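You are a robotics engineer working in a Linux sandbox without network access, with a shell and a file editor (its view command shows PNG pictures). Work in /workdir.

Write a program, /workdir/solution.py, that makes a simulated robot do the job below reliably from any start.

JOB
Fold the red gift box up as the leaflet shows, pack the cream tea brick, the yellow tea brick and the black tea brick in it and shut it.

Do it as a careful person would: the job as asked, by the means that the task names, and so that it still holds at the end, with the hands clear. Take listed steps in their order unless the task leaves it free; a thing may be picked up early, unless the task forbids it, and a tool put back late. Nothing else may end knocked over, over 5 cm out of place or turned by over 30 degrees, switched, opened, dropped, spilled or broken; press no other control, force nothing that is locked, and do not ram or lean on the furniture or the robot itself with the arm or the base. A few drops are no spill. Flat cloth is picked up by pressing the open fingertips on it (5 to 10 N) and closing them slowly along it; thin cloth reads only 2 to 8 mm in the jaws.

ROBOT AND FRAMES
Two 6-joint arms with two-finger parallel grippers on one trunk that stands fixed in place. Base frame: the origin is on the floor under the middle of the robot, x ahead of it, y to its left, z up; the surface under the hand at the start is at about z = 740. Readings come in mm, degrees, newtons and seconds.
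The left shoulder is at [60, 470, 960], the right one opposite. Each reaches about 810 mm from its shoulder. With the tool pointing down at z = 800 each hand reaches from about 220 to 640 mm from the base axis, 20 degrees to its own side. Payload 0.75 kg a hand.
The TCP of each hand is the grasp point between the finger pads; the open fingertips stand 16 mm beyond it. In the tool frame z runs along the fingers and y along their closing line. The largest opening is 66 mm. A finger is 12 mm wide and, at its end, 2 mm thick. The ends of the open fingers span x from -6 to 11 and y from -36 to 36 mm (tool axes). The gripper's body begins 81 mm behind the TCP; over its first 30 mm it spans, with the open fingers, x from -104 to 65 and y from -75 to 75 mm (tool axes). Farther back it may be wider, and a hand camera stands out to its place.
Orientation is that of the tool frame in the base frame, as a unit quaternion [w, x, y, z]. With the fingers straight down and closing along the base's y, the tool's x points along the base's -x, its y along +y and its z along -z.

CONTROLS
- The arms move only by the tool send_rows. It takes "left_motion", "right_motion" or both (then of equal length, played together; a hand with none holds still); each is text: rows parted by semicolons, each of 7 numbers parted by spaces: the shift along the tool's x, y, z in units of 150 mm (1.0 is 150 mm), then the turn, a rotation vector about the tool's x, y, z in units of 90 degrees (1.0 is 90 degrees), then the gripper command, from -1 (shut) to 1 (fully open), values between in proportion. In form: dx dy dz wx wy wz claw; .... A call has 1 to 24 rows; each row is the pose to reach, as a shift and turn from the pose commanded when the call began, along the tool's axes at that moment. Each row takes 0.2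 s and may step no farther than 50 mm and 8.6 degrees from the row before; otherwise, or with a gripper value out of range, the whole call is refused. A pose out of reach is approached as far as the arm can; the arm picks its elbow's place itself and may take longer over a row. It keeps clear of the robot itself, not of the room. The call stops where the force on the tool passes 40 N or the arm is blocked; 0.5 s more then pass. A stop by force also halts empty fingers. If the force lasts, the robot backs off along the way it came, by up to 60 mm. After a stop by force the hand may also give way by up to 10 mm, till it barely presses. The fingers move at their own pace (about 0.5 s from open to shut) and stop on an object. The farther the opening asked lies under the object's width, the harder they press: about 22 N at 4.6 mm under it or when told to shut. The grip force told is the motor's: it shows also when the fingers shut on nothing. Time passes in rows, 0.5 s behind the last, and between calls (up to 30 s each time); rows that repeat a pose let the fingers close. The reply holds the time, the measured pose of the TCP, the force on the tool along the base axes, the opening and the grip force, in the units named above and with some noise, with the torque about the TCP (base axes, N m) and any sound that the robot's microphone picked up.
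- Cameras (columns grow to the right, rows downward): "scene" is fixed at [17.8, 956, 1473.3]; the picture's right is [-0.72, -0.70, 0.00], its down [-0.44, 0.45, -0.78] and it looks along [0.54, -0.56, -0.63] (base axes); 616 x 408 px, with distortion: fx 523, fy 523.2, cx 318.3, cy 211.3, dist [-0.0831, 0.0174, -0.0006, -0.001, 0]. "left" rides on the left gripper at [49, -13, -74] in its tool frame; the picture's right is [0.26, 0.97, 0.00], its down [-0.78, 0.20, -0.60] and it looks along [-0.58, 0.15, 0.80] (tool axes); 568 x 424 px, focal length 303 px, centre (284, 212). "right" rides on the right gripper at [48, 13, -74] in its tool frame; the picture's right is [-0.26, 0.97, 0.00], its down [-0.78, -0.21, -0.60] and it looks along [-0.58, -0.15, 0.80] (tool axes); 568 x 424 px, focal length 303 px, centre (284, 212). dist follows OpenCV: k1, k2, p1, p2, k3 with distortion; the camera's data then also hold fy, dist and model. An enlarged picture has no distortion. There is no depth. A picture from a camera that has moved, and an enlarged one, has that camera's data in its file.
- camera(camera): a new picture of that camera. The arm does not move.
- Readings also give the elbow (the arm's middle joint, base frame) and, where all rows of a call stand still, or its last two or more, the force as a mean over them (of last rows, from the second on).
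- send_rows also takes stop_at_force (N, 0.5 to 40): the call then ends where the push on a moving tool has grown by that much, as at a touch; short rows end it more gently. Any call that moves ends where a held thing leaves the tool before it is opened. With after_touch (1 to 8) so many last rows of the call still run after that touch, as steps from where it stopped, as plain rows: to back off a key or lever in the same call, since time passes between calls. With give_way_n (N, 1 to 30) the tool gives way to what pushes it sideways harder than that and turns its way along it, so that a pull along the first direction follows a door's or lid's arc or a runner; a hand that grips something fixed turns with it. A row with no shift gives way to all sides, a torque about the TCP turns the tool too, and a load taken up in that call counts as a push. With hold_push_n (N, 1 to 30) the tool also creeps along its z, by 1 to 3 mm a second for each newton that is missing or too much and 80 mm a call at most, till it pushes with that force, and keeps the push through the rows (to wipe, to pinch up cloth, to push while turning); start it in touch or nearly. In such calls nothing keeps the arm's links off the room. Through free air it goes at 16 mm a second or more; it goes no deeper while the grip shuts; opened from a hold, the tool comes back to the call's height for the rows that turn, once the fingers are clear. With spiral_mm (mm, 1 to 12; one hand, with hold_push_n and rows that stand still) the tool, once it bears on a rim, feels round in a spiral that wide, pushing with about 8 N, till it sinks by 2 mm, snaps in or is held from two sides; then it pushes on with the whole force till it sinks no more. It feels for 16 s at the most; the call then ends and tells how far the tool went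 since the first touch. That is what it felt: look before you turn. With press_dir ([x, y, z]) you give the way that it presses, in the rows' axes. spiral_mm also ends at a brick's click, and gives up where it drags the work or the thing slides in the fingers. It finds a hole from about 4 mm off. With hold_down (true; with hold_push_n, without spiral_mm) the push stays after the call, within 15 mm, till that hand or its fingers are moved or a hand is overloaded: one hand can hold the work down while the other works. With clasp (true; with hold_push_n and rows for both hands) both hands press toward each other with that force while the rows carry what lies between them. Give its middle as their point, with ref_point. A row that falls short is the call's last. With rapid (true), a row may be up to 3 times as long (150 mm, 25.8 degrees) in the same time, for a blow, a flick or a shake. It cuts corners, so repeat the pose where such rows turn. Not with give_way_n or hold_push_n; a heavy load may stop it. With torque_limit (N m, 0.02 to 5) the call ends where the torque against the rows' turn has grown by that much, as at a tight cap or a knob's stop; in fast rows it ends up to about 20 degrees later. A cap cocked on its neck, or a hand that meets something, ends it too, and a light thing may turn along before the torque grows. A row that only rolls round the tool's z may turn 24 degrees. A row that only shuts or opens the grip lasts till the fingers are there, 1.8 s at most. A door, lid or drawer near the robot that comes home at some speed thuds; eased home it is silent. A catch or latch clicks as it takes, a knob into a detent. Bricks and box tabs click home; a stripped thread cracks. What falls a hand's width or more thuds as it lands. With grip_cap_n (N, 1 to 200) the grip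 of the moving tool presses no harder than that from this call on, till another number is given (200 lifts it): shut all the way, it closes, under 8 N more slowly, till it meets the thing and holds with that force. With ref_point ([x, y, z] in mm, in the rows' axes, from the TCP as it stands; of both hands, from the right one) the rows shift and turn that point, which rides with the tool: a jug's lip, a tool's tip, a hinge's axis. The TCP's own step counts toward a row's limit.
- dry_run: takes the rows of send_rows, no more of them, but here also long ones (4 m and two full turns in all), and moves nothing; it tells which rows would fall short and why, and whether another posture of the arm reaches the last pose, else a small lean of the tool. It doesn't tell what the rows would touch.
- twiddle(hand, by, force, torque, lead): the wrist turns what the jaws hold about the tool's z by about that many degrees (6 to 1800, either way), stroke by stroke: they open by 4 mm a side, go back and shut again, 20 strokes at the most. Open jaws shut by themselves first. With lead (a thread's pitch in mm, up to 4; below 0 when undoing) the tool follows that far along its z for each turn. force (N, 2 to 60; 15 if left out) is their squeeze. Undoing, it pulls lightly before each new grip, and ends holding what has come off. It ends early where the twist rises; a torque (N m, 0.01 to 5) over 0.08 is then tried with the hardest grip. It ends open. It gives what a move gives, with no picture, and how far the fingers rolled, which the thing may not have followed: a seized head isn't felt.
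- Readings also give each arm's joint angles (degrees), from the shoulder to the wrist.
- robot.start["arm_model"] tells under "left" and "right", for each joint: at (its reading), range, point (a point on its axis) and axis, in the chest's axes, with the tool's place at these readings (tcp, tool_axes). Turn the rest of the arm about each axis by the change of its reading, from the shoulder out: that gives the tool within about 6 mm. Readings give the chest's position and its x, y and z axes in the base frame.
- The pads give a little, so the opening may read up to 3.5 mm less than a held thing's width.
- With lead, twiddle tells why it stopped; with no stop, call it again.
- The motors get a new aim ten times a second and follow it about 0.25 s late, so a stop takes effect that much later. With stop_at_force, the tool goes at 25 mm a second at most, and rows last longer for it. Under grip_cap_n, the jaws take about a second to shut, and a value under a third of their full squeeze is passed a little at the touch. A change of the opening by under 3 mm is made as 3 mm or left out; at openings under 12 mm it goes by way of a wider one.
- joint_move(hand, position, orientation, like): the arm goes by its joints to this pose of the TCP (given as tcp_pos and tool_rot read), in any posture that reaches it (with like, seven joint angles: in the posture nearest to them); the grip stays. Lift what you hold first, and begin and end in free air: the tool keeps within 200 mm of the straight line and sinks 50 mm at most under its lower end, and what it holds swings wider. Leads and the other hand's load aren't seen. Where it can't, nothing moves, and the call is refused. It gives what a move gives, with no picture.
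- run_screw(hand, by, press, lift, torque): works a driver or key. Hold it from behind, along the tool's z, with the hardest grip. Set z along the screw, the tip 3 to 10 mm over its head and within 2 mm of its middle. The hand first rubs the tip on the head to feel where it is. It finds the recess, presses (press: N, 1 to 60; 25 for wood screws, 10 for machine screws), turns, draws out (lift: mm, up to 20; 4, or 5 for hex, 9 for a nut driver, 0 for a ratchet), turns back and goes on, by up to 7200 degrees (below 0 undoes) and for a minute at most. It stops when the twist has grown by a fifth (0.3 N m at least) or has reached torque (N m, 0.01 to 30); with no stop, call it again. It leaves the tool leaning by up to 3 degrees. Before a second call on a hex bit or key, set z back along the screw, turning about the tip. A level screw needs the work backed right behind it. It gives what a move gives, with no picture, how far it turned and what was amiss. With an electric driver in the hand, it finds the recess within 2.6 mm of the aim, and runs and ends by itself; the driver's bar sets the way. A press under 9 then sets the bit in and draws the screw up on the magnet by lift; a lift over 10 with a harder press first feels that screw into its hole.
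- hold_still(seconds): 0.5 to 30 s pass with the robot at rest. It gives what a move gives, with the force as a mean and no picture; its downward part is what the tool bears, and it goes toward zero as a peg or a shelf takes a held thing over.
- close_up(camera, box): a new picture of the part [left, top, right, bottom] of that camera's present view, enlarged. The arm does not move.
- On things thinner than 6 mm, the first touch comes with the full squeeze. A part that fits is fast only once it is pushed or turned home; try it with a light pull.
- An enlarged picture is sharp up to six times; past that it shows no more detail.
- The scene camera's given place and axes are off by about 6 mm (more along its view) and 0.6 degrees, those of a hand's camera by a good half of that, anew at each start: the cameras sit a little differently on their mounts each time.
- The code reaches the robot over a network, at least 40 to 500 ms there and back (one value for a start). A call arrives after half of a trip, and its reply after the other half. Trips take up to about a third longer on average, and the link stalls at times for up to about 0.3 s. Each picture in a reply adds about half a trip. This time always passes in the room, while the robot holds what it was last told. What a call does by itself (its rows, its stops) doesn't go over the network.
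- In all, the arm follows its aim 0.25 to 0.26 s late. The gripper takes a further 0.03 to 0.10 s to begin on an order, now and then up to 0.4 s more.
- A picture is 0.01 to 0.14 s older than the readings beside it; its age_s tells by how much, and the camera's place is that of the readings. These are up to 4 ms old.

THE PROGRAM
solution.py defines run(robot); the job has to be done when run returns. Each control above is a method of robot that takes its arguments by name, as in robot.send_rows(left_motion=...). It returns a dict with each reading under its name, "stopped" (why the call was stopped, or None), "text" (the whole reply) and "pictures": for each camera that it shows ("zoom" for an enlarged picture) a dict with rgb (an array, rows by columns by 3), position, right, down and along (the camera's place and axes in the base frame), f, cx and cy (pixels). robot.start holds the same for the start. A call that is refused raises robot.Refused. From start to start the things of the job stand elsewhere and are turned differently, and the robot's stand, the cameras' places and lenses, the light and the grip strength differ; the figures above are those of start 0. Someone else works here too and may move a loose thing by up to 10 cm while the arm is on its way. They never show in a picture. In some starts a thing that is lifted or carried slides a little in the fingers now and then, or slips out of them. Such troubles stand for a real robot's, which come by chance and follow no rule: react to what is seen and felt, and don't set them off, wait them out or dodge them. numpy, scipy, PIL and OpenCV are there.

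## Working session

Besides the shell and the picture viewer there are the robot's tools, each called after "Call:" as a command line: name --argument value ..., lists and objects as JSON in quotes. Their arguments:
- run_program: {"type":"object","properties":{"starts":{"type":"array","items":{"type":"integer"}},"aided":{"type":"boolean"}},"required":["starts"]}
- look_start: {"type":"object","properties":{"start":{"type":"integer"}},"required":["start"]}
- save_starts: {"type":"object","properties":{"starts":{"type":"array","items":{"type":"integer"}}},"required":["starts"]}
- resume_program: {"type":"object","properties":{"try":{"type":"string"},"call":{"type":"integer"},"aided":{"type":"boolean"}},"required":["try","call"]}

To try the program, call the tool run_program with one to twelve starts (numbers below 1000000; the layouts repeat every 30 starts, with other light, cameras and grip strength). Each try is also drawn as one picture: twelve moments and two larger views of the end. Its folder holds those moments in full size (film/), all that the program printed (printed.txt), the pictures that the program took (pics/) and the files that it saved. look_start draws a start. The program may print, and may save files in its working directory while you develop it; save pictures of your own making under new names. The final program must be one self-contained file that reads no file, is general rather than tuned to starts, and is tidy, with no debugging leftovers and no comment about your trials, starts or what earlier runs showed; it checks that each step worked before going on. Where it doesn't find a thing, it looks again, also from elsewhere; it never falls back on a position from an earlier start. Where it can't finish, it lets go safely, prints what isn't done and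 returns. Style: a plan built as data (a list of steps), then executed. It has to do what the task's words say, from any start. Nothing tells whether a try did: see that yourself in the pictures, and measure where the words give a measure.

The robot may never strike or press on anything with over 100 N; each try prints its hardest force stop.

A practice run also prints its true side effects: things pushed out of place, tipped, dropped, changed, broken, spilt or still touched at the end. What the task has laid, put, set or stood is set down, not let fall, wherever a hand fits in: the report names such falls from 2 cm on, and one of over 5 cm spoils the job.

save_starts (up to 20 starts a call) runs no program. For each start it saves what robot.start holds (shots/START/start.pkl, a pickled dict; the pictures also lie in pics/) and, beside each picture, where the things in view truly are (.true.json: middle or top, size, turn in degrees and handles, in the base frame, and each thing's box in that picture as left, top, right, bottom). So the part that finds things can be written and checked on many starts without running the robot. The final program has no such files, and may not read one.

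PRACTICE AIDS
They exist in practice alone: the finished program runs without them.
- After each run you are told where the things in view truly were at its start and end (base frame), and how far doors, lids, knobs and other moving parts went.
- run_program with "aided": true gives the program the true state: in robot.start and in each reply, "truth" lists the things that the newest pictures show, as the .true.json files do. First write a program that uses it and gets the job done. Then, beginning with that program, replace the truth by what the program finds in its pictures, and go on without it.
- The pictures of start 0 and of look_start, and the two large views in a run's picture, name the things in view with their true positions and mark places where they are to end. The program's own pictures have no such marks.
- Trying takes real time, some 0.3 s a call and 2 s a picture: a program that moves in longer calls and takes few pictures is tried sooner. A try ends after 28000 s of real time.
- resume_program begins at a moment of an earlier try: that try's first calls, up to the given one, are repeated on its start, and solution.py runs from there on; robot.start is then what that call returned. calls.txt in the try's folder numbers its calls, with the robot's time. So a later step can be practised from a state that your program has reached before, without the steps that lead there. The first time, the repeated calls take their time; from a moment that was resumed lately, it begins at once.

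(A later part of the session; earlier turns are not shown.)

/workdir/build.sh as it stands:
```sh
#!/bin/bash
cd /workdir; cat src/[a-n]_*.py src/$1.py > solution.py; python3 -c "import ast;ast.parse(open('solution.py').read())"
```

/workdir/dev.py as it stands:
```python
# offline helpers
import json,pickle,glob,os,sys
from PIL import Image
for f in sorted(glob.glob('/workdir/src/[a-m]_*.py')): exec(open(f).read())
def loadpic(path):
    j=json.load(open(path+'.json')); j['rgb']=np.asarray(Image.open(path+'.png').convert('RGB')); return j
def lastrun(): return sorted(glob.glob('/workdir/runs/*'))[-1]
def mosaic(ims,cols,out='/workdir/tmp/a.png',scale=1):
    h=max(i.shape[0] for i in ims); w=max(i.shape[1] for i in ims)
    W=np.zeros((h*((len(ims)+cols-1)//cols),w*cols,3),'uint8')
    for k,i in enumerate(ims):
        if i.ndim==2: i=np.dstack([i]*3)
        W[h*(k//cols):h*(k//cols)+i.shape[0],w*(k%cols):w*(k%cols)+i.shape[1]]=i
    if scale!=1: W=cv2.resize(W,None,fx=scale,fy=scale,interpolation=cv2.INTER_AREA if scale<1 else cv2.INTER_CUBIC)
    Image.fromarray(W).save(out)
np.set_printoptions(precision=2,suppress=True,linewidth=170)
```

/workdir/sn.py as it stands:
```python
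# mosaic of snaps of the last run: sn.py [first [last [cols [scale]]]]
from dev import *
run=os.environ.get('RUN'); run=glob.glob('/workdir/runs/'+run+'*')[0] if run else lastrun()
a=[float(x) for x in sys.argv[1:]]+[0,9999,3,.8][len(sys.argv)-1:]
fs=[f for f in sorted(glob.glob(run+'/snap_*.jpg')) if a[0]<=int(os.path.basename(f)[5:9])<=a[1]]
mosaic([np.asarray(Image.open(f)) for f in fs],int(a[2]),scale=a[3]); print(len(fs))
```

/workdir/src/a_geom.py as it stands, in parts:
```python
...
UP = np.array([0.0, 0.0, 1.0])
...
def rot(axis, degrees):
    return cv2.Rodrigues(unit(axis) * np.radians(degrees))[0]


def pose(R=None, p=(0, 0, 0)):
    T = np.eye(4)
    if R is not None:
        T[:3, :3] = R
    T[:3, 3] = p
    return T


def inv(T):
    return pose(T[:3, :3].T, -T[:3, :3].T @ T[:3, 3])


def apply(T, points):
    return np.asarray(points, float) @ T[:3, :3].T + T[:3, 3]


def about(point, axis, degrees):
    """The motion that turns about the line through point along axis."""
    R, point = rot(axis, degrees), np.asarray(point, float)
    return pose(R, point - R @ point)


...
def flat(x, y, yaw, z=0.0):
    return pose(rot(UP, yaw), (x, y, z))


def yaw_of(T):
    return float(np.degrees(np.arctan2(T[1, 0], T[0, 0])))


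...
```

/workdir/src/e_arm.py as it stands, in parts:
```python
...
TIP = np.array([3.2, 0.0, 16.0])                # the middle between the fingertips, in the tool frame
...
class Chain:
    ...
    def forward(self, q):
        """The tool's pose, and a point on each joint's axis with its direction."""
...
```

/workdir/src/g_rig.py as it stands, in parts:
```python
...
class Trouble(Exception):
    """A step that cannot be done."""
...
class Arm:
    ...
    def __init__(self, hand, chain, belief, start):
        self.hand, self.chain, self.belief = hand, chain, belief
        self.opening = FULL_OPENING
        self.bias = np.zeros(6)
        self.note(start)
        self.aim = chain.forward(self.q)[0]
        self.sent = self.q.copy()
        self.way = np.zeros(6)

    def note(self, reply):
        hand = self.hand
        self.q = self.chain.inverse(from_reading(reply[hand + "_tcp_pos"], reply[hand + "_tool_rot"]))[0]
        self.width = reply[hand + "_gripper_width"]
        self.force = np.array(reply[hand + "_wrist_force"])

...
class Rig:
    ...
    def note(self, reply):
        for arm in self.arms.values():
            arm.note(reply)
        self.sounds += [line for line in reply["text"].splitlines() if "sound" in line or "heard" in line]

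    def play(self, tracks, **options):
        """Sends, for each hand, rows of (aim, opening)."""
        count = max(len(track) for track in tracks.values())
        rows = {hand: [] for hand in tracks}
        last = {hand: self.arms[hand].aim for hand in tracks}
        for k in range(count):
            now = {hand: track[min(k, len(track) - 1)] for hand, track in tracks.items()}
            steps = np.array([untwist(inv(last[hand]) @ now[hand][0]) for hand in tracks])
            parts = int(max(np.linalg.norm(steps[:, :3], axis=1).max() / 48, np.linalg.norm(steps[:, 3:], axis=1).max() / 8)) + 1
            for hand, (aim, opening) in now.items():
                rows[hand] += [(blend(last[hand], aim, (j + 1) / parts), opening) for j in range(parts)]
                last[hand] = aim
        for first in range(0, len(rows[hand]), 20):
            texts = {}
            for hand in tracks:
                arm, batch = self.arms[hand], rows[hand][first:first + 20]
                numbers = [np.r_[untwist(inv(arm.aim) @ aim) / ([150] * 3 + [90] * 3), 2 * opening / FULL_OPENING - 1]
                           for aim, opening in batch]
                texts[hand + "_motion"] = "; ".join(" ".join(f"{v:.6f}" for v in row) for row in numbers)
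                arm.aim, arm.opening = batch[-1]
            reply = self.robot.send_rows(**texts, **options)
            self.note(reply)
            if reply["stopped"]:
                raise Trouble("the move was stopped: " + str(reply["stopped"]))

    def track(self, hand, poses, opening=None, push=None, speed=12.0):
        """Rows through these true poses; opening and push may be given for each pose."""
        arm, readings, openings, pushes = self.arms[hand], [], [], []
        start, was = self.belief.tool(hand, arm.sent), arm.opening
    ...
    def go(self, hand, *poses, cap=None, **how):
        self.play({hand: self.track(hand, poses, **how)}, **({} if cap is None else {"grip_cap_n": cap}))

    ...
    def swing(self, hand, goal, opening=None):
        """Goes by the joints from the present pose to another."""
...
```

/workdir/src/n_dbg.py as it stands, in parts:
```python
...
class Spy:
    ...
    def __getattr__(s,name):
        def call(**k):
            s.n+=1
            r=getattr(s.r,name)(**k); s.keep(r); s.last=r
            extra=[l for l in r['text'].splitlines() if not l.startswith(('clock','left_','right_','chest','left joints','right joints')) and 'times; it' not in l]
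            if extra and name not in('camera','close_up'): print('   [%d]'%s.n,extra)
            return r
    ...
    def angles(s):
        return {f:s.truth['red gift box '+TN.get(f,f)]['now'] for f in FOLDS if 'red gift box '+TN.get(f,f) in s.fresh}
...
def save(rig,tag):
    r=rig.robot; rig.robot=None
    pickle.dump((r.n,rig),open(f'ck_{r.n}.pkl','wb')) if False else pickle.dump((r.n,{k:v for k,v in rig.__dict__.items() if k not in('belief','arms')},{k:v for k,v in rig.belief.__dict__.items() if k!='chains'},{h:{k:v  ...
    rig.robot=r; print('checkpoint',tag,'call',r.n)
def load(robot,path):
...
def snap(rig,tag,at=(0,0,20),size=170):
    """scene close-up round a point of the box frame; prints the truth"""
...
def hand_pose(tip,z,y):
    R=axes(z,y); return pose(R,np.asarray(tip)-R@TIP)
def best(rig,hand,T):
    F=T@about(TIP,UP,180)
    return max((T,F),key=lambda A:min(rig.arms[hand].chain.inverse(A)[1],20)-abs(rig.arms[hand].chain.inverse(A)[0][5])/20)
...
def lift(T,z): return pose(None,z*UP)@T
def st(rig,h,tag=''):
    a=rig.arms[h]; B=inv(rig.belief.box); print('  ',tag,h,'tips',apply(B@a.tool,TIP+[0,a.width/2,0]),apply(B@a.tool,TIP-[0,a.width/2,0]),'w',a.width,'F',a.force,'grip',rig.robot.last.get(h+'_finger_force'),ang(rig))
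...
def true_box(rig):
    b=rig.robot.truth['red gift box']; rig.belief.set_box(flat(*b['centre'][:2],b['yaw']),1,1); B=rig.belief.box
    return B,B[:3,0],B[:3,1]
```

```bash
cd /workdir && cat $(ls -d runs/* | tail -1)/printed.txt | head -16
cat > src/x_2.py <<'E'
def run(robot):
    rig=load(robot,'010_start12/ck_37.pkl'); be=rig.belief; B=be.box; h='left'; arm=rig.arms[h]
    u,v=B[:3,0],B[:3,1]
    for cap,f,roll,ui in ((3,16,3.0,90),(6,20,3.0,90),(10,26,3.0,90),(13,28,3.0,86)):
        snap(rig,'pre',(110,0,20),110); B,u,v=true_box(rig)
        inner=apply(B,(ui,0,.5)); w=150-ui
        T=best(rig,h,hand_pose(inner+u*w/2,-UP,u)); T=about(inner,v,roll)@T
        rig.swing(h,lift(T,30),opening=w); rig.go(h,lift(T,6)); 
        rig.go(h,T,push=-f*UP)
        rig.go(h,T,T,T,T,T,opening=0,push=-f*UP,cap=cap); st(rig,h,'closed')
        out=[]
        for a in (2,4,4,4,6,7,8,9,10,11,12,13,14,16,18,20,24,30):
            rig.go(h,about(inner,v,-a)@T,push=-f*UP,speed=8)
            z=[apply(inv(B)@arm.tool,TIP+[0,s*arm.width/2,0]) for s in (1,-1)]
            out.append('%d:%.1f/%.1f w%.1f g%.1f'%(a,rig.robot.angles()['right side'],np.degrees(np.arcsin((z[0][2]+2.7)/44.5)),arm.width,rig.robot.last[h+'_finger_force']))
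            if arm.width<42: break
        print(cap,f,'; '.join(out))
        A=about(inner,v,-a)@T
        rig.go(h,lift(A,30)); rig.go(h,lift(A,30),opening=66,cap=200)
E
./build.sh x_2
```

```text
    left tips [40.1 -0.5  1.1] [40.1 -0.5  1.1] w 0.0 F [-0.4  1.9 20.3] grip 25.7 | t0 
[41 61s] pre box [406, 112, 741] 31 tilt 0 
radial 5 lean 15
[42 61s] pre box [406, 112, 741] 31 tilt 0 
   down right tips [-154.7   -0.    -0. ] [-90.8   0.3  16.7] w 66.0 F [ 0.   0.2 13.2] grip 0.0 | t0 
   in right tips [-149.4    0.5   -0.2] [-85.6   1.1  16.5] w 66.0 F [ -9.7 -17.8  10.3] grip 0.0 | t0 
   4 right tips [-142.4    0.4    8.8] [-78.7   0.3  26.1] w 66.0 F [-1.  -1.3 -6. ] grip 0.1 | t0 
   8 right tips [-140.8    1.2   12.7] [-77.3   0.9  30.5] w 66.0 F [ 1.5  5.1 -5.4] grip 0.0 | t0 
   12 right tips [-140.5    1.4   14.3] [-77.    1.2  32.2] w 66.0 F [ 1.5  3.4 -7. ] grip 0.0 | t0 
   off right tips [-171.5    1.1   33.3] [-107.7    1.4   50.2] w 66.0 F [ 6.1 17.4 -3. ] grip 0.0 | t0 
radial 10 lean 15
[52 74s] pre box [406, 112, 741] 31 tilt 0 
   down right tips [-153.3   -1.5   -0.1] [-89.5  -1.4  16.6] w 66.0 F [ 0.5  2.6 13.3] grip 0.0 | t0 
   in right tips [-146.5   -2.7    0.1] [-82.6  -2.1  16.6] w 66.0 F [-11.2 -22.7   7. ] grip 0.1 | t0 
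   4 right tips [-145.9   -2.6    1.5] [-82.   -2.3  18.1] w 66.0 F [-2.6 -1.8 -7.8] grip 0.1 | t0 ls=1.7
   8 right tips [-145.3   -1.8    5.2] [-81.4  -1.4  22. ] w 66.0 F [ 1.9 10.5 -7.7] grip 0.3 | t0 ls=6.1
```

Call:
resume_program --try "010_start12" --call 37 --aided true

```text
start 12: the program crashed; ended at 151 s after 80 calls; force stops 0; side effects: none; picture: runs/014_start12/film.png
truly, at the start (base frame, mm): red gift box middle [406.0, 112.0, 741.0], turned 31.0 degrees; tea brick middle [551.0, -61.0, 749.0], turned 58.0 degrees; red gift box inside top [405.0, 113.0, 743.0], turned 31.0 degrees; tea brick middle [279.0, -153.0, 749.0], turned 10.0 degrees; tea brick middle [368.0, -188.0, 749.0], turned 105.0 degrees; red gift box back wall middle [363.0, 185.0, 741.0], turned to -0.0 degrees (shut 90.0, open 0.0); red gift box left back ear middle [257.0, 121.0, 741.0], turned to 0.0 degrees (shut 90.0, open 0.0); red gift box left side middle [299.0, 49.0, 741.0], turned to 0.0 degrees (shut 90.0, open 0.0); red gift box lid middle [323.0, 253.0, 741.0], turned to -0.0 degrees (shut 90.0, open 0.0); red gift box left lid wing middle [224.0, 197.0, 741.0], turned to 0.0 degrees (shut 90.0, open 0.0); red gift box left front ear middle [343.0, -26.0, 741.0], turned to -0.0 degrees (shut 90.0, open 0.0); red gift box front wall middle [449.0, 39.0, 741.0], turned to -0.0 degrees (shut 90.0, open 0.0); red gift box lid flap middle [285.0, 317.0, 741.0], turned to 0.0 degrees (shut 90.0, open 0.0); red gift box right back ear middle [470.0, 247.0, 741.0], turned to 0.0 degrees (shut 90.0, open 0.0); red gift box right lid wing middle [419.0, 313.0, 741.0], turned to 0.0 degrees (shut 90.0, open 0.0); red gift box wall top middle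 [462.0, 17.0, 741.0], turned to -0.0 degrees (shut 90.0, open 0.0)
truly, at the end (base frame, mm): red gift box middle [422.0, 119.0, 742.0], turned 33.0 degrees; red gift box inside top [421.0, 121.0, 743.0], turned 33.0 degrees; tea brick middle [279.0, -153.0, 749.0], turned 10.0 degrees; tea brick middle [368.0, -188.0, 749.0], turned 105.0 degrees; red gift box right side middle [526.0, 187.0, 745.0], turned to 9.9 degrees (shut 90.0, open 0.0); red gift box right back ear middle [480.0, 257.0, 745.0], turned to 0.0 degrees (shut 90.0, open 0.0); red gift box right front ear middle [573.0, 114.0, 745.0], turned to -0.0 degrees (shut 90.0, open 0.0); red gift box back wall middle [376.0, 190.0, 742.0], turned to -0.0 degrees (shut 90.0, open 0.0); red gift box front wall middle [468.0, 49.0, 742.0], turned to 0.1 degrees (shut 90.0, open 0.0); red gift box wall top middle [482.0, 27.0, 742.0], turned to -0.0 degrees (shut 90.0, open 0.0); red gift box right lid wing middle [427.0, 320.0, 742.0], turned to 0.0 degrees (shut 90.0, open 0.0); red gift box inner wall middle [496.0, 6.0, 742.0], turned to -0.0 degrees (shut 90.0, open 0.0); red gift box lid middle [333.0, 256.0, 742.0], turned to 0.0 degrees (shut 90.0, open 0.0); red gift box left side middle [318.0, 52.0, 742.0], turned to 0.1 degrees (shut 90.0, open 0.0); red gift box left back ear middle [273.0, 122.0, 742.0], turned to 0.1 degrees (shut 90.0, open 0.0); red gift box left front ear middle [366.0, -21.0, 742.0], turned to 0.1 degrees (shut 90.0, open 0.0)
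truly, parts that move: red gift box back wall turns from 90 (shut) to 0 (open) degrees: -0 at the start, -0 to -0 on the way, -0 at the end; red gift box left back ear turns from 90 (shut) to 0 (open) degrees: 0 at the start, 0 to 0.1 on the way, 0.1 at the end; red gift box left side turns from 90 (shut) to 0 (open) degrees: 0 at the start, 0 to 0.1 on the way, 0.1 at the end; red gift box lid turns from 90 (shut) to 0 (open) degrees: -0 at the start, -0 to -0 on the way, 0 at the end; red gift box left lid wing turns from 90 (shut) to 0 (open) degrees: 0 at the start, 0 to 0 on the way, 0 at the end; red gift box left front ear turns from 90 (shut) to 0 (open) degrees: -0 at the start, -0 to 0.1 on the way, 0.1 at the end; red gift box front wall turns from 90 (shut) to 0 (open) degrees: -0 at the start, -0 to 0.1 on the way, 0.1 at the end; red gift box lid flap turns from 90 (shut) to 0 (open) degrees: 0 at the start, 0 to 0 on the way, 0 at the end
91.6  2.6  0.4] w 56.4 F [-8.5  5.  22. ] grip 5.6 | t0 rs=0.9
6 20 2:3.3/2.1 w56.4 g5.9; 4:5.8/4.6 w56.4 g5.9; 4:5.9/4.7 w56.4 g5.4; 4:5.9/4.7 w56.4 g5.5; 6:8.6/7.9 w56.1 g5.5; 7:9.4/8.7 w56.1 g4.9; 8:10.8/10.2 w56.1 g4.0; 9:12.2/11.8 w56.1 g4.9; 10:13.0/12.8 w55.8 g4.3; 11:13.6/14.5 w56.1 g4.9; 12:0.0/13.5 w45.0 g0.1; 13:0.0/11.9 w33.3 g0.0
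[70 98s] pre box [425, 119, 742] 32 tilt 0 
   closed left tips [147.5   1.9  -2.9] [91.8  2.2  0.3] w 55.8 F [-9.5  5.2 26.1] grip 7.7 | t0 
10 26 2:2.5/2.2 w55.5 g7.2; 4:5.2/5.0 w55.5 g9.6; 4:5.2/5.1 w55.5 g9.1; 4:5.2/5.1 w55.5 g9.6; 6:7.4/7.5 w55.5 g9.0; 7:8.7/8.8 w55.2 g8.6; 8:10.1/10.1 w55.2 g8.7; 9:10.9/10.9 w55.2 g8.4; 10:12.4/12.5 w55.2 g7.4; 11:13.6/13.6 w54.9 g8.1; 12:15.2/15.5 w54.9 g9.5; 13:16.0/16.3 w54.9 g9.0; 14:17.1/17.4 w54.6 g9.1; 16:19.6/20.2 w54.6 g7.9; 18:22.0/22.9 w54.3 g7.7; 20:24.9/26.0 w54.0 g8.8; 24:6.7/20.7 w33.9 g0.0
[94 125s] pre box [429, 123, 742] 32 tilt 0 rs=6
   closed left tips [147.9   2.   -2.9] [89.8  2.1  0.3] w 58.2 F [-2.4  1.6 27. ] grip 12.1 | t0 rs=6.7
13 28 2:9.2/2.3 w58.2 g11.6; 4:12.0/5.0 w57.9 g11.0; 4:12.2/5.3 w57.9 g10.7; 4:12.3/5.3 w57.9 g10.5; 6:14.9/8.1 w57.9 g13.1; 7:16.2/9.2 w57.6 g12.7; 8:17.4/10.6 w57.6 g12.5; 9:18.5/11.6 w57.6 g11.7; 10:20.0/13.1 w57.3 g11.7; 11:21.2/14.3 w57.3 g11.5; 12:22.7/15.6 w57.0 g10.9; 13:23.8/16.8 w57.0 g10.3; 14:17.4/16.4 w47.4 g2.6; 16:16.9/16.9 w42.0 g12.4; 18:18.8/19.2 w42.0 g12.0; 20:20.9/21.3 w42.0 g12.4; 24:24.6/25.0 w42.0 g12.3; 30:30.6/31.5 w41.7 g11.9
   [117] ['stopped in row 3 (left hand): the held thing left the tool; the commanded pose is now the measured one']
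Traceback (most recent call last):
  File "solution.py", line 815, in run
    rig.go(h,lift(A,30)); rig.go(h,lift(A,30),opening=66,cap=200)
    ~~~~~~^^^^^^^^^^^^^^
  File "solution.py", line 694, in go
    self.play({hand: self.track(hand, poses, **how)}, **({} if cap is None else {"grip_cap_n": cap}))
    ~~~~~~~~~^^^^^^^^^^^^^^^^^^^^^^^^^^^^^^^^^^^^^^^^^^^^^^^^^^^^^^^^^^^^^^^^^^^^^^^^^^^^^^^^^^^^^^^^
  File "solution.py", line 678, in play
    raise Trouble("the move was stopped: " + str(reply["stopped"]))
<run_path>.Trouble: the move was stopped: stopped in row 3 (left hand): the held thing left the tool; the commanded pose is now the measured one
```

```bash
cd /workdir && cat > an_g.py <<'E'
from dev import *
acc={}
for s in range(20):
    th={}
    for f in glob.glob(f'shots/{s}/pics/*.true.json'):
        for t in json.load(open(f))['things']: th[t['name']]=t
    if 'red gift box' not in th: continue
    b=th['red gift box']; 
    pv=[(t['pivot'],n) for n,t in th.items() if 'pivot' in t]
    yaw=b['yaw']
    if 'red gift box lid flap' in th and 'red gift box inner wall' in th:
        d=np.subtract(th['red gift box lid flap']['centre'],th['red gift box inner wall']['centre']); yaw=np.degrees(np.arctan2(d[1],d[0]))-90
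    B=inv(flat(*b['centre'][:2],yaw))
    for n,t in th.items():
        if 'pivot' in t: acc.setdefault(n,[]).append(np.r_[apply(B,t['centre'])[:2],apply(B,t['pivot'])[:2],apply(B,t['handles'][0])[:2] if 'handles' in t else [0,0]])
for n,a in sorted(acc.items()): print(n[13:].ljust(16),len(a),np.mean(a,0))
E
python3 an_g.py; grep -m3 "closed" $(ls -d runs/* | tail -1)/printed.txt; sed -n 3p $(ls -d runs/* | tail -1)/printed.txt
```

```text
back wall        20 [ 0.14 84.33  0.02 61.59  0.    0.  ]
front wall       18 [ -0.1  -84.31   0.02 -61.49   0.     0.  ]
inner wall       16 [  -0.22 -135.58   -0.41 -113.4    -0.21 -149.67]
left back ear    18 [-123.9    83.75 -124.61   58.38 -114.71  102.83]
left front ear   15 [-124.13  -86.37 -124.96  -58.01 -115.01 -108.66]
left lid wing    11 [-113.39  165.94  -97.02  163.42 -125.77  176.38]
left side        20 [-124.25    0.25 -101.48    0.14    0.      0.  ]
lid              20 [  0.27 163.28   0.18 106.5    0.     0.  ]
lid flap         8 [  0.21 237.8    0.22 219.44   0.22 248.37]
right back ear   18 [124.    83.34 124.85  58.   119.95 102.34]
right front ear  12 [ 124.09  -86.92  124.87  -58.22  119.65 -109.19]
right lid wing   7 [114.08 165.65  97.29 162.97 126.43 175.75]
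right side       17 [124.24  -0.12 101.37  -0.18   0.     0.  ]
wall top         18 [  -0.24 -110.05   -0.27 -106.56    0.      0.  ]
   closed left tips [147.4   1.5  -2.7] [90.2  1.6  0.4] w 57.3 F [-9.6  5.6 20.4] grip 3.2 | t0 
   closed left tips [147.9   2.5  -2.7] [91.6  2.6  0.4] w 56.4 F [-8.5  5.  22. ] grip 5.6 | t0 rs=0.9
   closed left tips [147.5   1.9  -2.9] [91.8  2.2  0.3] w 55.8 F [-9.5  5.2 26.1] grip 7.7 | t0 
3 16 2:2.3/2.1 w57.3 g2.8; 4:3.9/4.5 w57.3 g2.3; 4:3.9/4.9 w57.3 g2.1; 4:3.9/4.9 w57.3 g2.0; 6:1.0/7.2 w42.3 g0.0; 7:1.0/6.8 w31.2 g1.1
```

```bash
cd /workdir && python3 - <<'E'
s=open('src/g_rig.py').read()
s=s.replace('''            if reply["stopped"]:
                raise Trouble("the move was stopped: " + str(reply["stopped"]))
''','''            if reply["stopped"]:
                for hand in tracks:
                    self.arms[hand].rest()
                return reply["stopped"]
        return None
''')
s=s.replace('''        self.play({hand: self.track(hand, poses, **how)}, **(''','''        return self.play({hand: self.track(hand, poses, **how)}, **(''')
s=s.replace('''        self.note(start)
        self.aim = chain.forward(self.q)[0]
        self.sent = self.q.copy()
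        self.way = np.zeros(6)
''','''        self.note(start)
        self.rest()

    def rest(self):
        """After a stop the robot's aim is the pose that it reads."""
        self.aim, self.sent, self.way = self.chain.forward(self.q)[0], self.q.copy(), np.zeros(6)
''')
open('src/g_rig.py','w').write(s)
E
cat > src/x_2.py <<'E'
def run(robot):
    rig=load(robot,'010_start12/ck_37.pkl'); be=rig.belief; B=be.box; h='left'; arm=rig.arms[h]
    u,v=B[:3,0],B[:3,1]
    def A(): return rig.robot.angles()['right side']
    for k,(cap,f,roll,ui,rocks) in enumerate(((9.5,26,3.0,90,(10,19)),(12,22,3,99,(10,20,30,40)),(16,15,0,100,(10,20,30,40)),(22,10,-5,100,(10,20,30,40)),(22,10,-5,100,(10,20,30,45)))):
        snap(rig,'pre',(110,0,20),110); B,u,v=true_box(rig)
        inner=apply(B,(ui,0,.5)); w=152-ui
        T=best(rig,h,hand_pose(inner+u*w/2,-UP,u)); T=about(inner,v,roll)@T
        rig.swing(h,lift(T,50),opening=w); rig.go(h,lift(T,6)); 
        rig.go(h,T,push=-f*UP)
        rig.go(h,T,T,T,T,T,opening=0,push=-f*UP,cap=cap); st(rig,h,'closed')
        for a in rocks:
            P=about(inner,v,-a)@T
            P=pose(None,(arm.width-w)/2*(P[:3,1]*np.sign(P[:3,1]@u)))@P if k else P
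            rig.go(h,P,push=-f*UP,speed=8); st(rig,h,a)
            if arm.width<36 and k<2: break
        snap(rig,'rocked',(110,0,20),110)
        rig.go(h,P,P,P,opening=66,cap=200); rig.go(h,pose(None,-50*P[:3,2])@P); print('rest',A())
    snap(rig,'end',(110,0,20),110)
E
./build.sh x_2
```

```text
(no output)
```

Call:
resume_program --try "010_start12" --call 37 --aided true

```text
start 12: the program ran to its end; ended at 142 s after 58 calls; force stops 1, the hardest at 40 N; side effects: none; picture: runs/015_start12/film.png
truly, at the start (base frame, mm): red gift box middle [406.0, 112.0, 741.0], turned 31.0 degrees; tea brick middle [551.0, -61.0, 749.0], turned 58.0 degrees; red gift box inside top [405.0, 113.0, 743.0], turned 31.0 degrees; tea brick middle [279.0, -153.0, 749.0], turned 10.0 degrees; tea brick middle [368.0, -188.0, 749.0], turned 105.0 degrees; red gift box back wall middle [363.0, 185.0, 741.0], turned to -0.0 degrees (shut 90.0, open 0.0); red gift box left back ear middle [257.0, 121.0, 741.0], turned to 0.0 degrees (shut 90.0, open 0.0); red gift box left side middle [299.0, 49.0, 741.0], turned to 0.0 degrees (shut 90.0, open 0.0); red gift box lid middle [323.0, 253.0, 741.0], turned to -0.0 degrees (shut 90.0, open 0.0); red gift box left lid wing middle [224.0, 197.0, 741.0], turned to 0.0 degrees (shut 90.0, open 0.0); red gift box left front ear middle [343.0, -26.0, 741.0], turned to -0.0 degrees (shut 90.0, open 0.0); red gift box front wall middle [449.0, 39.0, 741.0], turned to -0.0 degrees (shut 90.0, open 0.0); red gift box lid flap middle [285.0, 317.0, 741.0], turned to 0.0 degrees (shut 90.0, open 0.0); red gift box right back ear middle [470.0, 247.0, 741.0], turned to 0.0 degrees (shut 90.0, open 0.0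); red gift box right lid wing middle [419.0, 313.0, 741.0], turned to 0.0 degrees (shut 90.0, open 0.0); red gift box wall top middle [462.0, 17.0, 741.0], turned to -0.0 degrees (shut 90.0, open 0.0)
truly, at the end (base frame, mm): red gift box middle [302.0, 52.0, 742.0], turned 25.0 degrees; tea brick middle [551.0, -61.0, 749.0], turned 58.0 degrees; red gift box inside top [301.0, 54.0, 743.0], turned 25.0 degrees; tea brick middle [269.0, -161.0, 749.0], turned 22.0 degrees; tea brick middle [368.0, -188.0, 749.0], turned 105.0 degrees; red gift box right side middle [414.0, 105.0, 744.0], turned to 5.5 degrees (shut 90.0, open 0.0); red gift box right back ear middle [378.0, 181.0, 744.0], turned to 0.3 degrees (shut 90.0, open 0.0); red gift box right front ear middle [451.0, 27.0, 744.0], turned to -0.0 degrees (shut 90.0, open 0.0); red gift box back wall middle [266.0, 128.0, 742.0], turned to -0.0 degrees (shut 90.0, open 0.0); red gift box front wall middle [338.0, -24.0, 742.0], turned to 0.1 degrees (shut 90.0, open 0.0); red gift box wall top middle [349.0, -47.0, 742.0], turned to -0.0 degrees (shut 90.0, open 0.0); red gift box right lid wing middle [334.0, 251.0, 742.0], turned to 0.4 degrees (shut 90.0, open 0.0); red gift box inner wall middle [360.0, -70.0, 742.0], turned to -0.0 degrees (shut 90.0, open 0.0); red gift box lid middle [232.0, 200.0, 742.0], turned to 0.0 degrees (shut 90.0, open 0.0); red gift box left side middle [190.0, -1.0, 742.0], turned to 0.0 degrees (shut 90.0, open 0.0); red gift box left front ear middle [227.0, -79.0, 742.0], turned to 0.4 degrees (shut 90.0, open 0.0)
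truly, parts that move: red gift box back wall turns from 90 (shut) to 0 (open) degrees: -0 at the start, -0 to -0 on the way, -0 at the end; red gift box left back ear turns from 90 (shut) to 0 (open) degrees: 0 at the start, 0 to 0.3 on the way, 0.3 at the end; red gift box left side turns from 90 (shut) to 0 (open) degrees: 0 at the start, 0 to 0 on the way, 0 at the end; red gift box lid turns from 90 (shut) to 0 (open) degrees: -0 at the start, -0 to 0.1 on the way, 0 at the end; red gift box left lid wing turns from 90 (shut) to 0 (open) degrees: 0 at the start, 0 to 0 on the way, 0 at the end; red gift box left front ear turns from 90 (shut) to 0 (open) degrees: -0 at the start, -0 to 0.4 on the way, 0.4 at the end; red gift box front wall turns from 90 (shut) to 0 (open) degrees: -0 at the start, -0 to 0.2 on the way, 0.1 at the end; red gift box lid flap turns from 90 (shut) to 0 (open) degrees: 0 at the start, 0 to 0 on the way, 0 at the end
 the hardest at 40 N']
rest 5.6
[71 108s] pre box [356, 90, 742] 23 tilt 0 rs=5
   [72] ['stops so far: 1, the hardest at 40 N']
   [73] ['stops so far: 1, the hardest at 40 N']
   [74] ['stops so far: 1, the hardest at 40 N']
   [75] ['stops so far: 1, the hardest at 40 N']
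   closed left tips [126.9   1.9   2.8] [126.9   1.9   2.8] w 0.0 F [-5.2  3.   3.7] grip 9.2 | t0 rs=5.2 rbe=0.4 rw=0.4
   [76] ['stops so far: 1, the hardest at 40 N']
   10 left tips [100.8   0.6   3.3] [100.8   0.6   3.3] w 0.0 F [ 11.4 -10.1  -5.3] grip 9.2 | t0 rs=5.5 rbe=0.4 rw=0.4
   [77] ['stops so far: 1, the hardest at 40 N']
   20 left tips [100.4  -0.3   3.2] [100.4  -0.3   3.2] w 0.0 F [ 2.  -0.1  2. ] grip 9.4 | t0 rs=5.5 rbe=0.4 rw=0.4
   [78] ['stops so far: 1, the hardest at 40 N']
   30 left tips [101.3   0.5   2.6] [101.3   0.5   2.6] w 0.0 F [ 2.  -2.   3.8] grip 10.1 | t0 rs=5.5 rbe=0.4 rw=0.4
   [79] ['stops so far: 1, the hardest at 40 N']
   40 left tips [101.2   0.5   2.6] [101.2   0.5   2.6] w 0.0 F [1.  0.1 4.7] grip 9.5 | t0 rs=5.5 rbe=0.4 rw=0.4
[80 122s] rocked box [361, 92, 742] 23 tilt 0 rs=5
   [81] ['stops so far: 1, the hardest at 40 N']
   [82] ['stops so far: 1, the hardest at 40 N']
rest 5.6
[83 125s] pre box [323, 74, 742] 23 tilt 0 rs=5
   [84] ['stops so far: 1, the hardest at 40 N']
   [85] ['stops so far: 1, the hardest at 40 N']
   [86] ['stops so far: 1, the hardest at 40 N']
   [87] ['stops so far: 1, the hardest at 40 N']
   closed left tips [128.4   1.5   3.6] [128.4   1.5   3.6] w 0.0 F [-0.3 -0.1  3.7] grip 17.4 | t0 rs=4.8 rbe=0.3 rw=0.4 lbe=0.3
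   [88] ['stops so far: 1, the hardest at 40 N']
   10 left tips [101.4  -0.2   3.5] [101.4  -0.2   3.5] w 0.0 F [ 7.4 -9.5 -5.3] grip 18.0 | t0 rs=5.5 rbe=0.3 rw=0.4 lbe=0.3
   [89] ['stops so far: 1, the hardest at 40 N']
   20 left tips [101.3   0.6   2.5] [101.3   0.6   2.5] w 0.0 F [ 2.2 -2.4  2.9] grip 17.6 | t0 rs=5.5 rbe=0.3 rw=0.4 lbe=0.3
   [90] ['stops so far: 1, the hardest at 40 N']
   30 left tips [101.8   0.8   2.6] [101.8   0.8   2.6] w 0.0 F [ 1.7 -0.6  3.4] grip 17.9 | t0 rs=5.5 rbe=0.3 rw=0.4 lbe=0.3
   [91] ['stops so far: 1, the hardest at 40 N']
   45 left tips [102.    0.6   2.6] [102.    0.6   2.6] w 0.0 F [-3.9  9.9  5. ] grip 17.3 | t0 rs=5.5 rbe=0.3 rw=0.4 lbe=0.3
[92 140s] rocked box [323, 74, 741] 23 tilt 0 rs=5
   [93] ['stops so far: 1, the hardest at 40 N']
   [94] ['stops so far: 1, the hardest at 40 N']
rest 5.5
[95 142s] end box [302, 52, 742] 25 tilt 0 rs=5
```

```bash
cd /workdir && cat $(ls -d runs/* | tail -1)/printed.txt | head -24;  python3 sn.py 0 9999 4 0.55
```

```text
[38 55s] pre box [406, 112, 741] 31 tilt 0 
   closed left tips [148.4   1.5  -2.7] [92.1  1.7  0.5] w 56.4 F [ 1.8 -0.4 29.2] grip 9.6 | t0 
   10 left tips [147.3   1.4   7.4] [91.8  1.7  0.9] w 55.8 F [ 9.4 -5.4 14. ] grip 7.4 | t0 rs=12.7
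   19 left tips [144.9   1.3  15.8] [92.   1.5  1.1] w 54.9 F [ 9.8 -7.6 12.2] grip 8.0 | t0 rs=23.1
[45 71s] rocked box [409, 113, 741] 31 tilt 0 rs=23
rest 5.4
[48 74s] pre box [407, 112, 742] 31 tilt 0 rs=5
   [51] ['stops so far: 1, the hardest at 40 N', 'stopped in row 1 (left hand): the force on the tool passed its limit at 40 N (the readings are from after the stop); the commanded pose is now the measured one']
   [52] ['stops so far: 1, the hardest at 40 N']
   closed left tips [146.6   2.3  -2.2] [101.1   2.5   0.5] w 45.6 F [-0.8  1.6 16.7] grip 9.7 | t0 rs=5.7
   [53] ['stops so far: 1, the hardest at 40 N']
   10 left tips [144.7   2.6   6.5] [105.4   2.7   1.6] w 39.6 F [14.6 -6.6  1.7] grip 9.4 | t0 rs=16.6
   [54] ['stops so far: 1, the hardest at 40 N']
   20 left tips [139.    2.3  14.7] [104.3   2.3   4.1] w 36.3 F [4.7 0.6 3.9] grip 6.1 | t0 rs=24.8
   [55] ['stops so far: 1, the hardest at 40 N']
   30 left tips [115.7   3.1   8.6] [109.3   3.2   5.4] w 7.2 F [ 0.1  0.  -0.5] grip 0.1 | t0 rs=6.4
[56 85s] rocked box [403, 107, 742] 31 tilt 0 rs=6
   [57] ['stops so far: 1, the hardest at 40 N']
   [58] ['stops so far: 1, the hardest at 40 N']
rest 6.4
[59 88s] pre box [403, 107, 742] 31 tilt 0 rs=6
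   [60] ['stops so far: 1, the hardest at 40 N']
   [61] ['stops so far: 1, the hardest at 40 N']
   [62] ['stops so far: 1, the hardest at 40 N']
11
```

View /workdir/tmp/a.png

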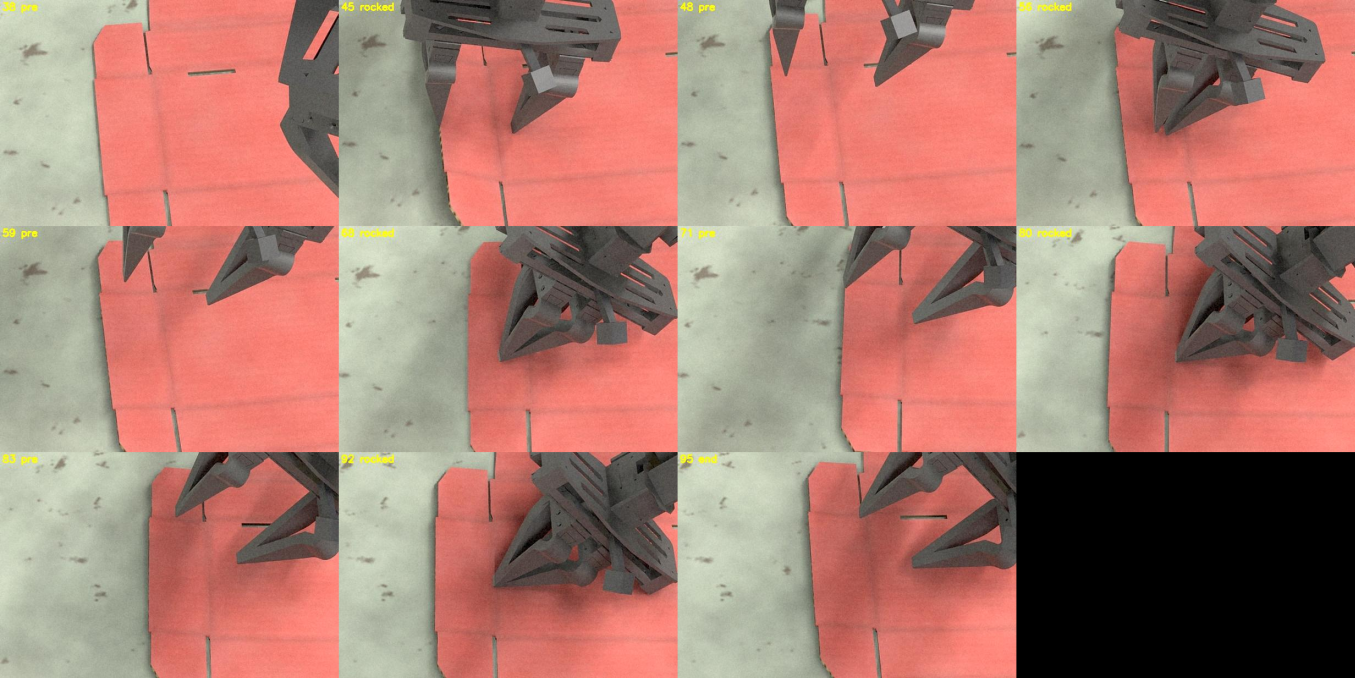

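```bash
cd /workdir && sed -i "s/and 'times; it' not in l\]/and 'times; it' not in l and 'stops so far' not in l]/" src/n_dbg.py && cat > src/x_2.py <<'E'
def run(robot):
    rig=load(robot,'010_start12/ck_37.pkl'); be=rig.belief; B=be.box; h='left'; arm=rig.arms[h]
    for at,d,f,shift,turn in (((0,0),0,6,(0,40),0),((0,0),0,6,(0,0),-20),((0,0),0,15,(0,0),-20),((124,0),90,8,(0,0),-20),((0,84),0,8,(0,0),-20),((0,238),0,8,(0,0),20),((112,165),90,8,(0,0),-20),((124,66),90,8,(0,0),-20)):
        snap(rig,'pre',(0,0,0),300); B,u,v=true_box(rig)
        c=apply(B,(*at,.5)); y=rot(UP,d)@u
        T=best(rig,h,hand_pose(c,-UP,y))
        rig.swing(h,lift(T,50),opening=66); rig.go(h,lift(T,6)); 
        rig.go(h,T,push=-f*UP)
        M=pose(None,(*shift,0))@about(c,UP,turn)
        rig.go(h,M@T,push=-f*UP); st(rig,h); rig.go(h,lift(M@T,50))
        B2,_,_=true_box(rig); print(at,f,'asked',shift,turn,'got',(apply(B2,(*at,.5))-c)[:2],yaw_of(B2)-yaw_of(B))
E
./build.sh x_2
```

```text
(no output)
```

Call:
resume_program --try "010_start12" --call 37 --aided true

```text
start 12: the program ran to its end; ended at 123 s after 49 calls; force stops 0; side effects: none; picture: runs/016_start12/film.png
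truly, at the start (base frame, mm): red gift box middle [406.0, 112.0, 741.0], turned 31.0 degrees; tea brick middle [551.0, -61.0, 749.0], turned 58.0 degrees; red gift box inside top [405.0, 113.0, 743.0], turned 31.0 degrees; tea brick middle [279.0, -153.0, 749.0], turned 10.0 degrees; tea brick middle [368.0, -188.0, 749.0], turned 105.0 degrees; red gift box back wall middle [363.0, 185.0, 741.0], turned to -0.0 degrees (shut 90.0, open 0.0); red gift box left back ear middle [257.0, 121.0, 741.0], turned to 0.0 degrees (shut 90.0, open 0.0); red gift box left side middle [299.0, 49.0, 741.0], turned to 0.0 degrees (shut 90.0, open 0.0); red gift box lid middle [323.0, 253.0, 741.0], turned to -0.0 degrees (shut 90.0, open 0.0); red gift box left lid wing middle [224.0, 197.0, 741.0], turned to 0.0 degrees (shut 90.0, open 0.0); red gift box left front ear middle [343.0, -26.0, 741.0], turned to -0.0 degrees (shut 90.0, open 0.0); red gift box front wall middle [449.0, 39.0, 741.0], turned to -0.0 degrees (shut 90.0, open 0.0); red gift box lid flap middle [285.0, 317.0, 741.0], turned to 0.0 degrees (shut 90.0, open 0.0); red gift box right back ear middle [470.0, 247.0, 741.0], turned to 0.0 degrees (shut 90.0, open 0.0); red gift box right lid wing middle [419.0, 313.0, 741.0], turned to 0.0 degrees (shut 90.0, open 0.0); red gift box wall top middle [462.0, 17.0, 741.0], turned to -0.0 degrees (shut 90.0, open 0.0)
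truly, at the end (base frame, mm): red gift box middle [378.0, 171.0, 741.0], turned 12.0 degrees; tea brick middle [551.0, -61.0, 749.0], turned 58.0 degrees; red gift box inside top [377.0, 173.0, 743.0], turned 12.0 degrees; tea brick middle [279.0, -153.0, 749.0], turned 10.0 degrees; tea brick middle [368.0, -188.0, 749.0], turned 105.0 degrees; red gift box right back ear middle [482.0, 278.0, 742.0], turned to 0.0 degrees (shut 90.0, open 0.0); red gift box right side middle [499.0, 196.0, 741.0], turned to -0.0 degrees (shut 90.0, open 0.0); red gift box right lid wing middle [455.0, 357.0, 742.0], turned to 0.0 degrees (shut 90.0, open 0.0); red gift box back wall middle [360.0, 253.0, 741.0], turned to -0.0 degrees (shut 90.0, open 0.0); red gift box lid middle [344.0, 331.0, 741.0], turned to -0.0 degrees (shut 90.0, open 0.0); red gift box right front ear middle [517.0, 111.0, 742.0], turned to 0.0 degrees (shut 90.0, open 0.0); red gift box front wall middle [395.0, 88.0, 742.0], turned to 0.0 degrees (shut 90.0, open 0.0); red gift box lid flap middle [329.0, 404.0, 742.0], turned to 0.1 degrees (shut 90.0, open 0.0); red gift box wall top middle [400.0, 63.0, 742.0], turned to -0.0 degrees (shut 90.0, open 0.0); red gift box inner wall middle [405.0, 38.0, 742.0], turned to -0.0 degrees (shut 90.0, open 0.0); red gift box left back ear middle [239.0, 228.0, 742.0], turned to 0.0 degrees (shut 90.0, open 0.0)
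truly, parts that move: red gift box back wall turns from 90 (shut) to 0 (open) degrees: -0 at the start, -0 to -0 on the way, -0 at the end; red gift box left back ear turns from 90 (shut) to 0 (open) degrees: 0 at the start, 0 to 0 on the way, 0 at the end; red gift box left side turns from 90 (shut) to 0 (open) degrees: 0 at the start, 0 to 0 on the way, 0 at the end; red gift box lid turns from 90 (shut) to 0 (open) degrees: -0 at the start, -0 to 0.1 on the way, -0 at the end; red gift box left lid wing turns from 90 (shut) to 0 (open) degrees: 0 at the start, 0 to 0 on the way, 0 at the end; red gift box left front ear turns from 90 (shut) to 0 (open) degrees: -0 at the start, -0 to -0 on the way, 0 at the end; red gift box front wall turns from 90 (shut) to 0 (open) degrees: -0 at the start, -0 to -0 on the way, 0 at the end; red gift box lid flap turns from 90 (shut) to 0 (open) degrees: 0 at the start, 0 to 0.1 on the way, 0.1 at the end
[38 55s] pre box [406, 112, 741] 31 tilt 0 
    left tips [51.3 32.8  1.6] [-14.7  32.9   1.6] w 66.0 F [  8.5 -10.5  -1.2] grip 0.0 | t0 
(0, 0) 6 asked (0, 40) 0 got [ 0. 24.] -1.0000000000000036
[44 63s] pre box [406, 136, 742] 30 tilt 0 
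    left tips [ 28.4 -13.3   2. ] [-33.8   8.9   1.8] w 66.0 F [ 3.  -4.   1.1] grip 0.0 | t0 
(0, 0) 6 asked (0, 0) -20 got [-2.  5.] -0.9999999999999929
[50 70s] pre box [404, 141, 742] 29 tilt 0 
    left tips [ 28.4 -13.3   2.2] [-33.9   8.2   1.9] w 66.0 F [ 3.9 -6.7  7.4] grip 0.1 | t0 
(0, 0) 15 asked (0, 0) -20 got [-3.  6.] -1.0000000000000036
[56 77s] pre box [401, 147, 742] 28 tilt 0 
    left tips [133.1  31.5   0.4] [111.5 -30.8   0.5] w 66.0 F [-10.    4.5   9.9] grip 0.1 | t0 
(124, 0) 8 asked (0, 0) -20 got [1.  1.1] -1.000000000000007
[63 89s] pre box [401, 150, 742] 27 tilt 0 
    left tips [28.5 70.5  2.5] [-33.9  92.    2.2] w 66.0 F [ 6.7 -8.3  5.2] grip 0.0 | t0 
(0, 84) 8 asked (0, 0) -20 got [-1.4  5.3] -1.9999999999999893
[69 98s] pre box [397, 154, 742] 25 tilt 0 
    left tips [ 29.7 253.3   1.7] [-33.3 233.7   1.8] w 66.0 F [-7.8  8.4 30.2] grip 0.0 | t0 
(0, 238) 8 asked (0, 0) 20 got [ 5.5 -3.6] 1.9999999999999893
[75 106s] pre box [410, 154, 742] 27 tilt 0 
    left tips [120.6 196.2   0.8] [ 99.3 133.7   0.9] w 66.0 F [-9.   2.3 10.9] grip 0.1 | t0 
(112, 165) 8 asked (0, 0) -20 got [ 1.5 -0.7] -5.999999999999993
[81 115s] pre box [391, 157, 742] 21 tilt 0 
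    left tips [130.4  96.7   0.5] [108.7  34.4   0.7] w 66.0 F [-11.3   4.   11.4] grip 0.2 | t0 
(124, 66) 8 asked (0, 0) -20 got [ 2.5 -1.7] -9.0
```

```bash
cd /workdir && cat > src/x_2.py <<'E'
def run(robot):
    rig=load(robot,'010_start12/ck_37.pkl'); be=rig.belief; B=be.box; h='left'; arm=rig.arms[h]
    def A(): return rig.robot.angles()['right side']
    def pivot(T,w0,w):
        return pose(None,(w-w0)/2*(T[:3,1]*np.sign(T[:3,1]@u)))@T
    for k in range(7):
        snap(rig,'pre',(110,0,20),110); B,u,v=true_box(rig); th=A()
        out=101.5+44.5*np.cos(np.radians(th))+1.5*np.sin(np.radians(th))
        if th<12: cap,f,ui,rocks=9,22,86,(15,30)
        elif th<42: cap,f,ui,rocks=8,18,86,(15,30)
        else: cap,f,ui,rocks=12,8,94,(10,20,30) if th<80 else (30,40,50)
        w=min(66,out+6-ui) if th<42 else 50; inner=apply(B,(ui if th<42 else 84,0,.5))
        T=best(rig,h,hand_pose(inner+u*w/2,-UP,u)); T=about(inner,v,2.7 if th<42 else 0)@T
        rig.swing(h,lift(T,70),opening=w); rig.go(h,lift(T,6)); 
        if th<42:
            rig.go(h,T,T,push=[-f/2*UP,-f*.8*UP]); rig.go(h,T,T,T,T,T,opening=0,push=-f*.8*UP,cap=cap)
        else:
            T=pose(None,apply(B,(101.5,0,2.5))-apply(T,TIP))@T; inner=apply(B,(101.5,0,1.5))
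            rig.go(h,T,T,T,T,T,T,T,opening=0,cap=cap)
        st(rig,h,'closed')
        for a in rocks:
            P=about(inner,v,-a)@T
            rig.go(h,P,push=-f*UP-(4*u if th<42 else 0),speed=10); st(rig,h,a)
        snap(rig,'rocked',(110,0,20),110)
        if th>=42: P=T; rig.go(h,P); st(rig,h,'back')
        else: P=lift(P,3)
        rig.go(h,P,P,P,opening=66 if th<42 else 40,cap=200); rig.go(h,pose(None,-20*P[:3,2]+50*UP)@P); print('rest',A())
        if A()>92: break
    snap(rig,'end',(110,0,20),110); save(rig,'side')
E
./build.sh x_2
```

```text
(no output)
```

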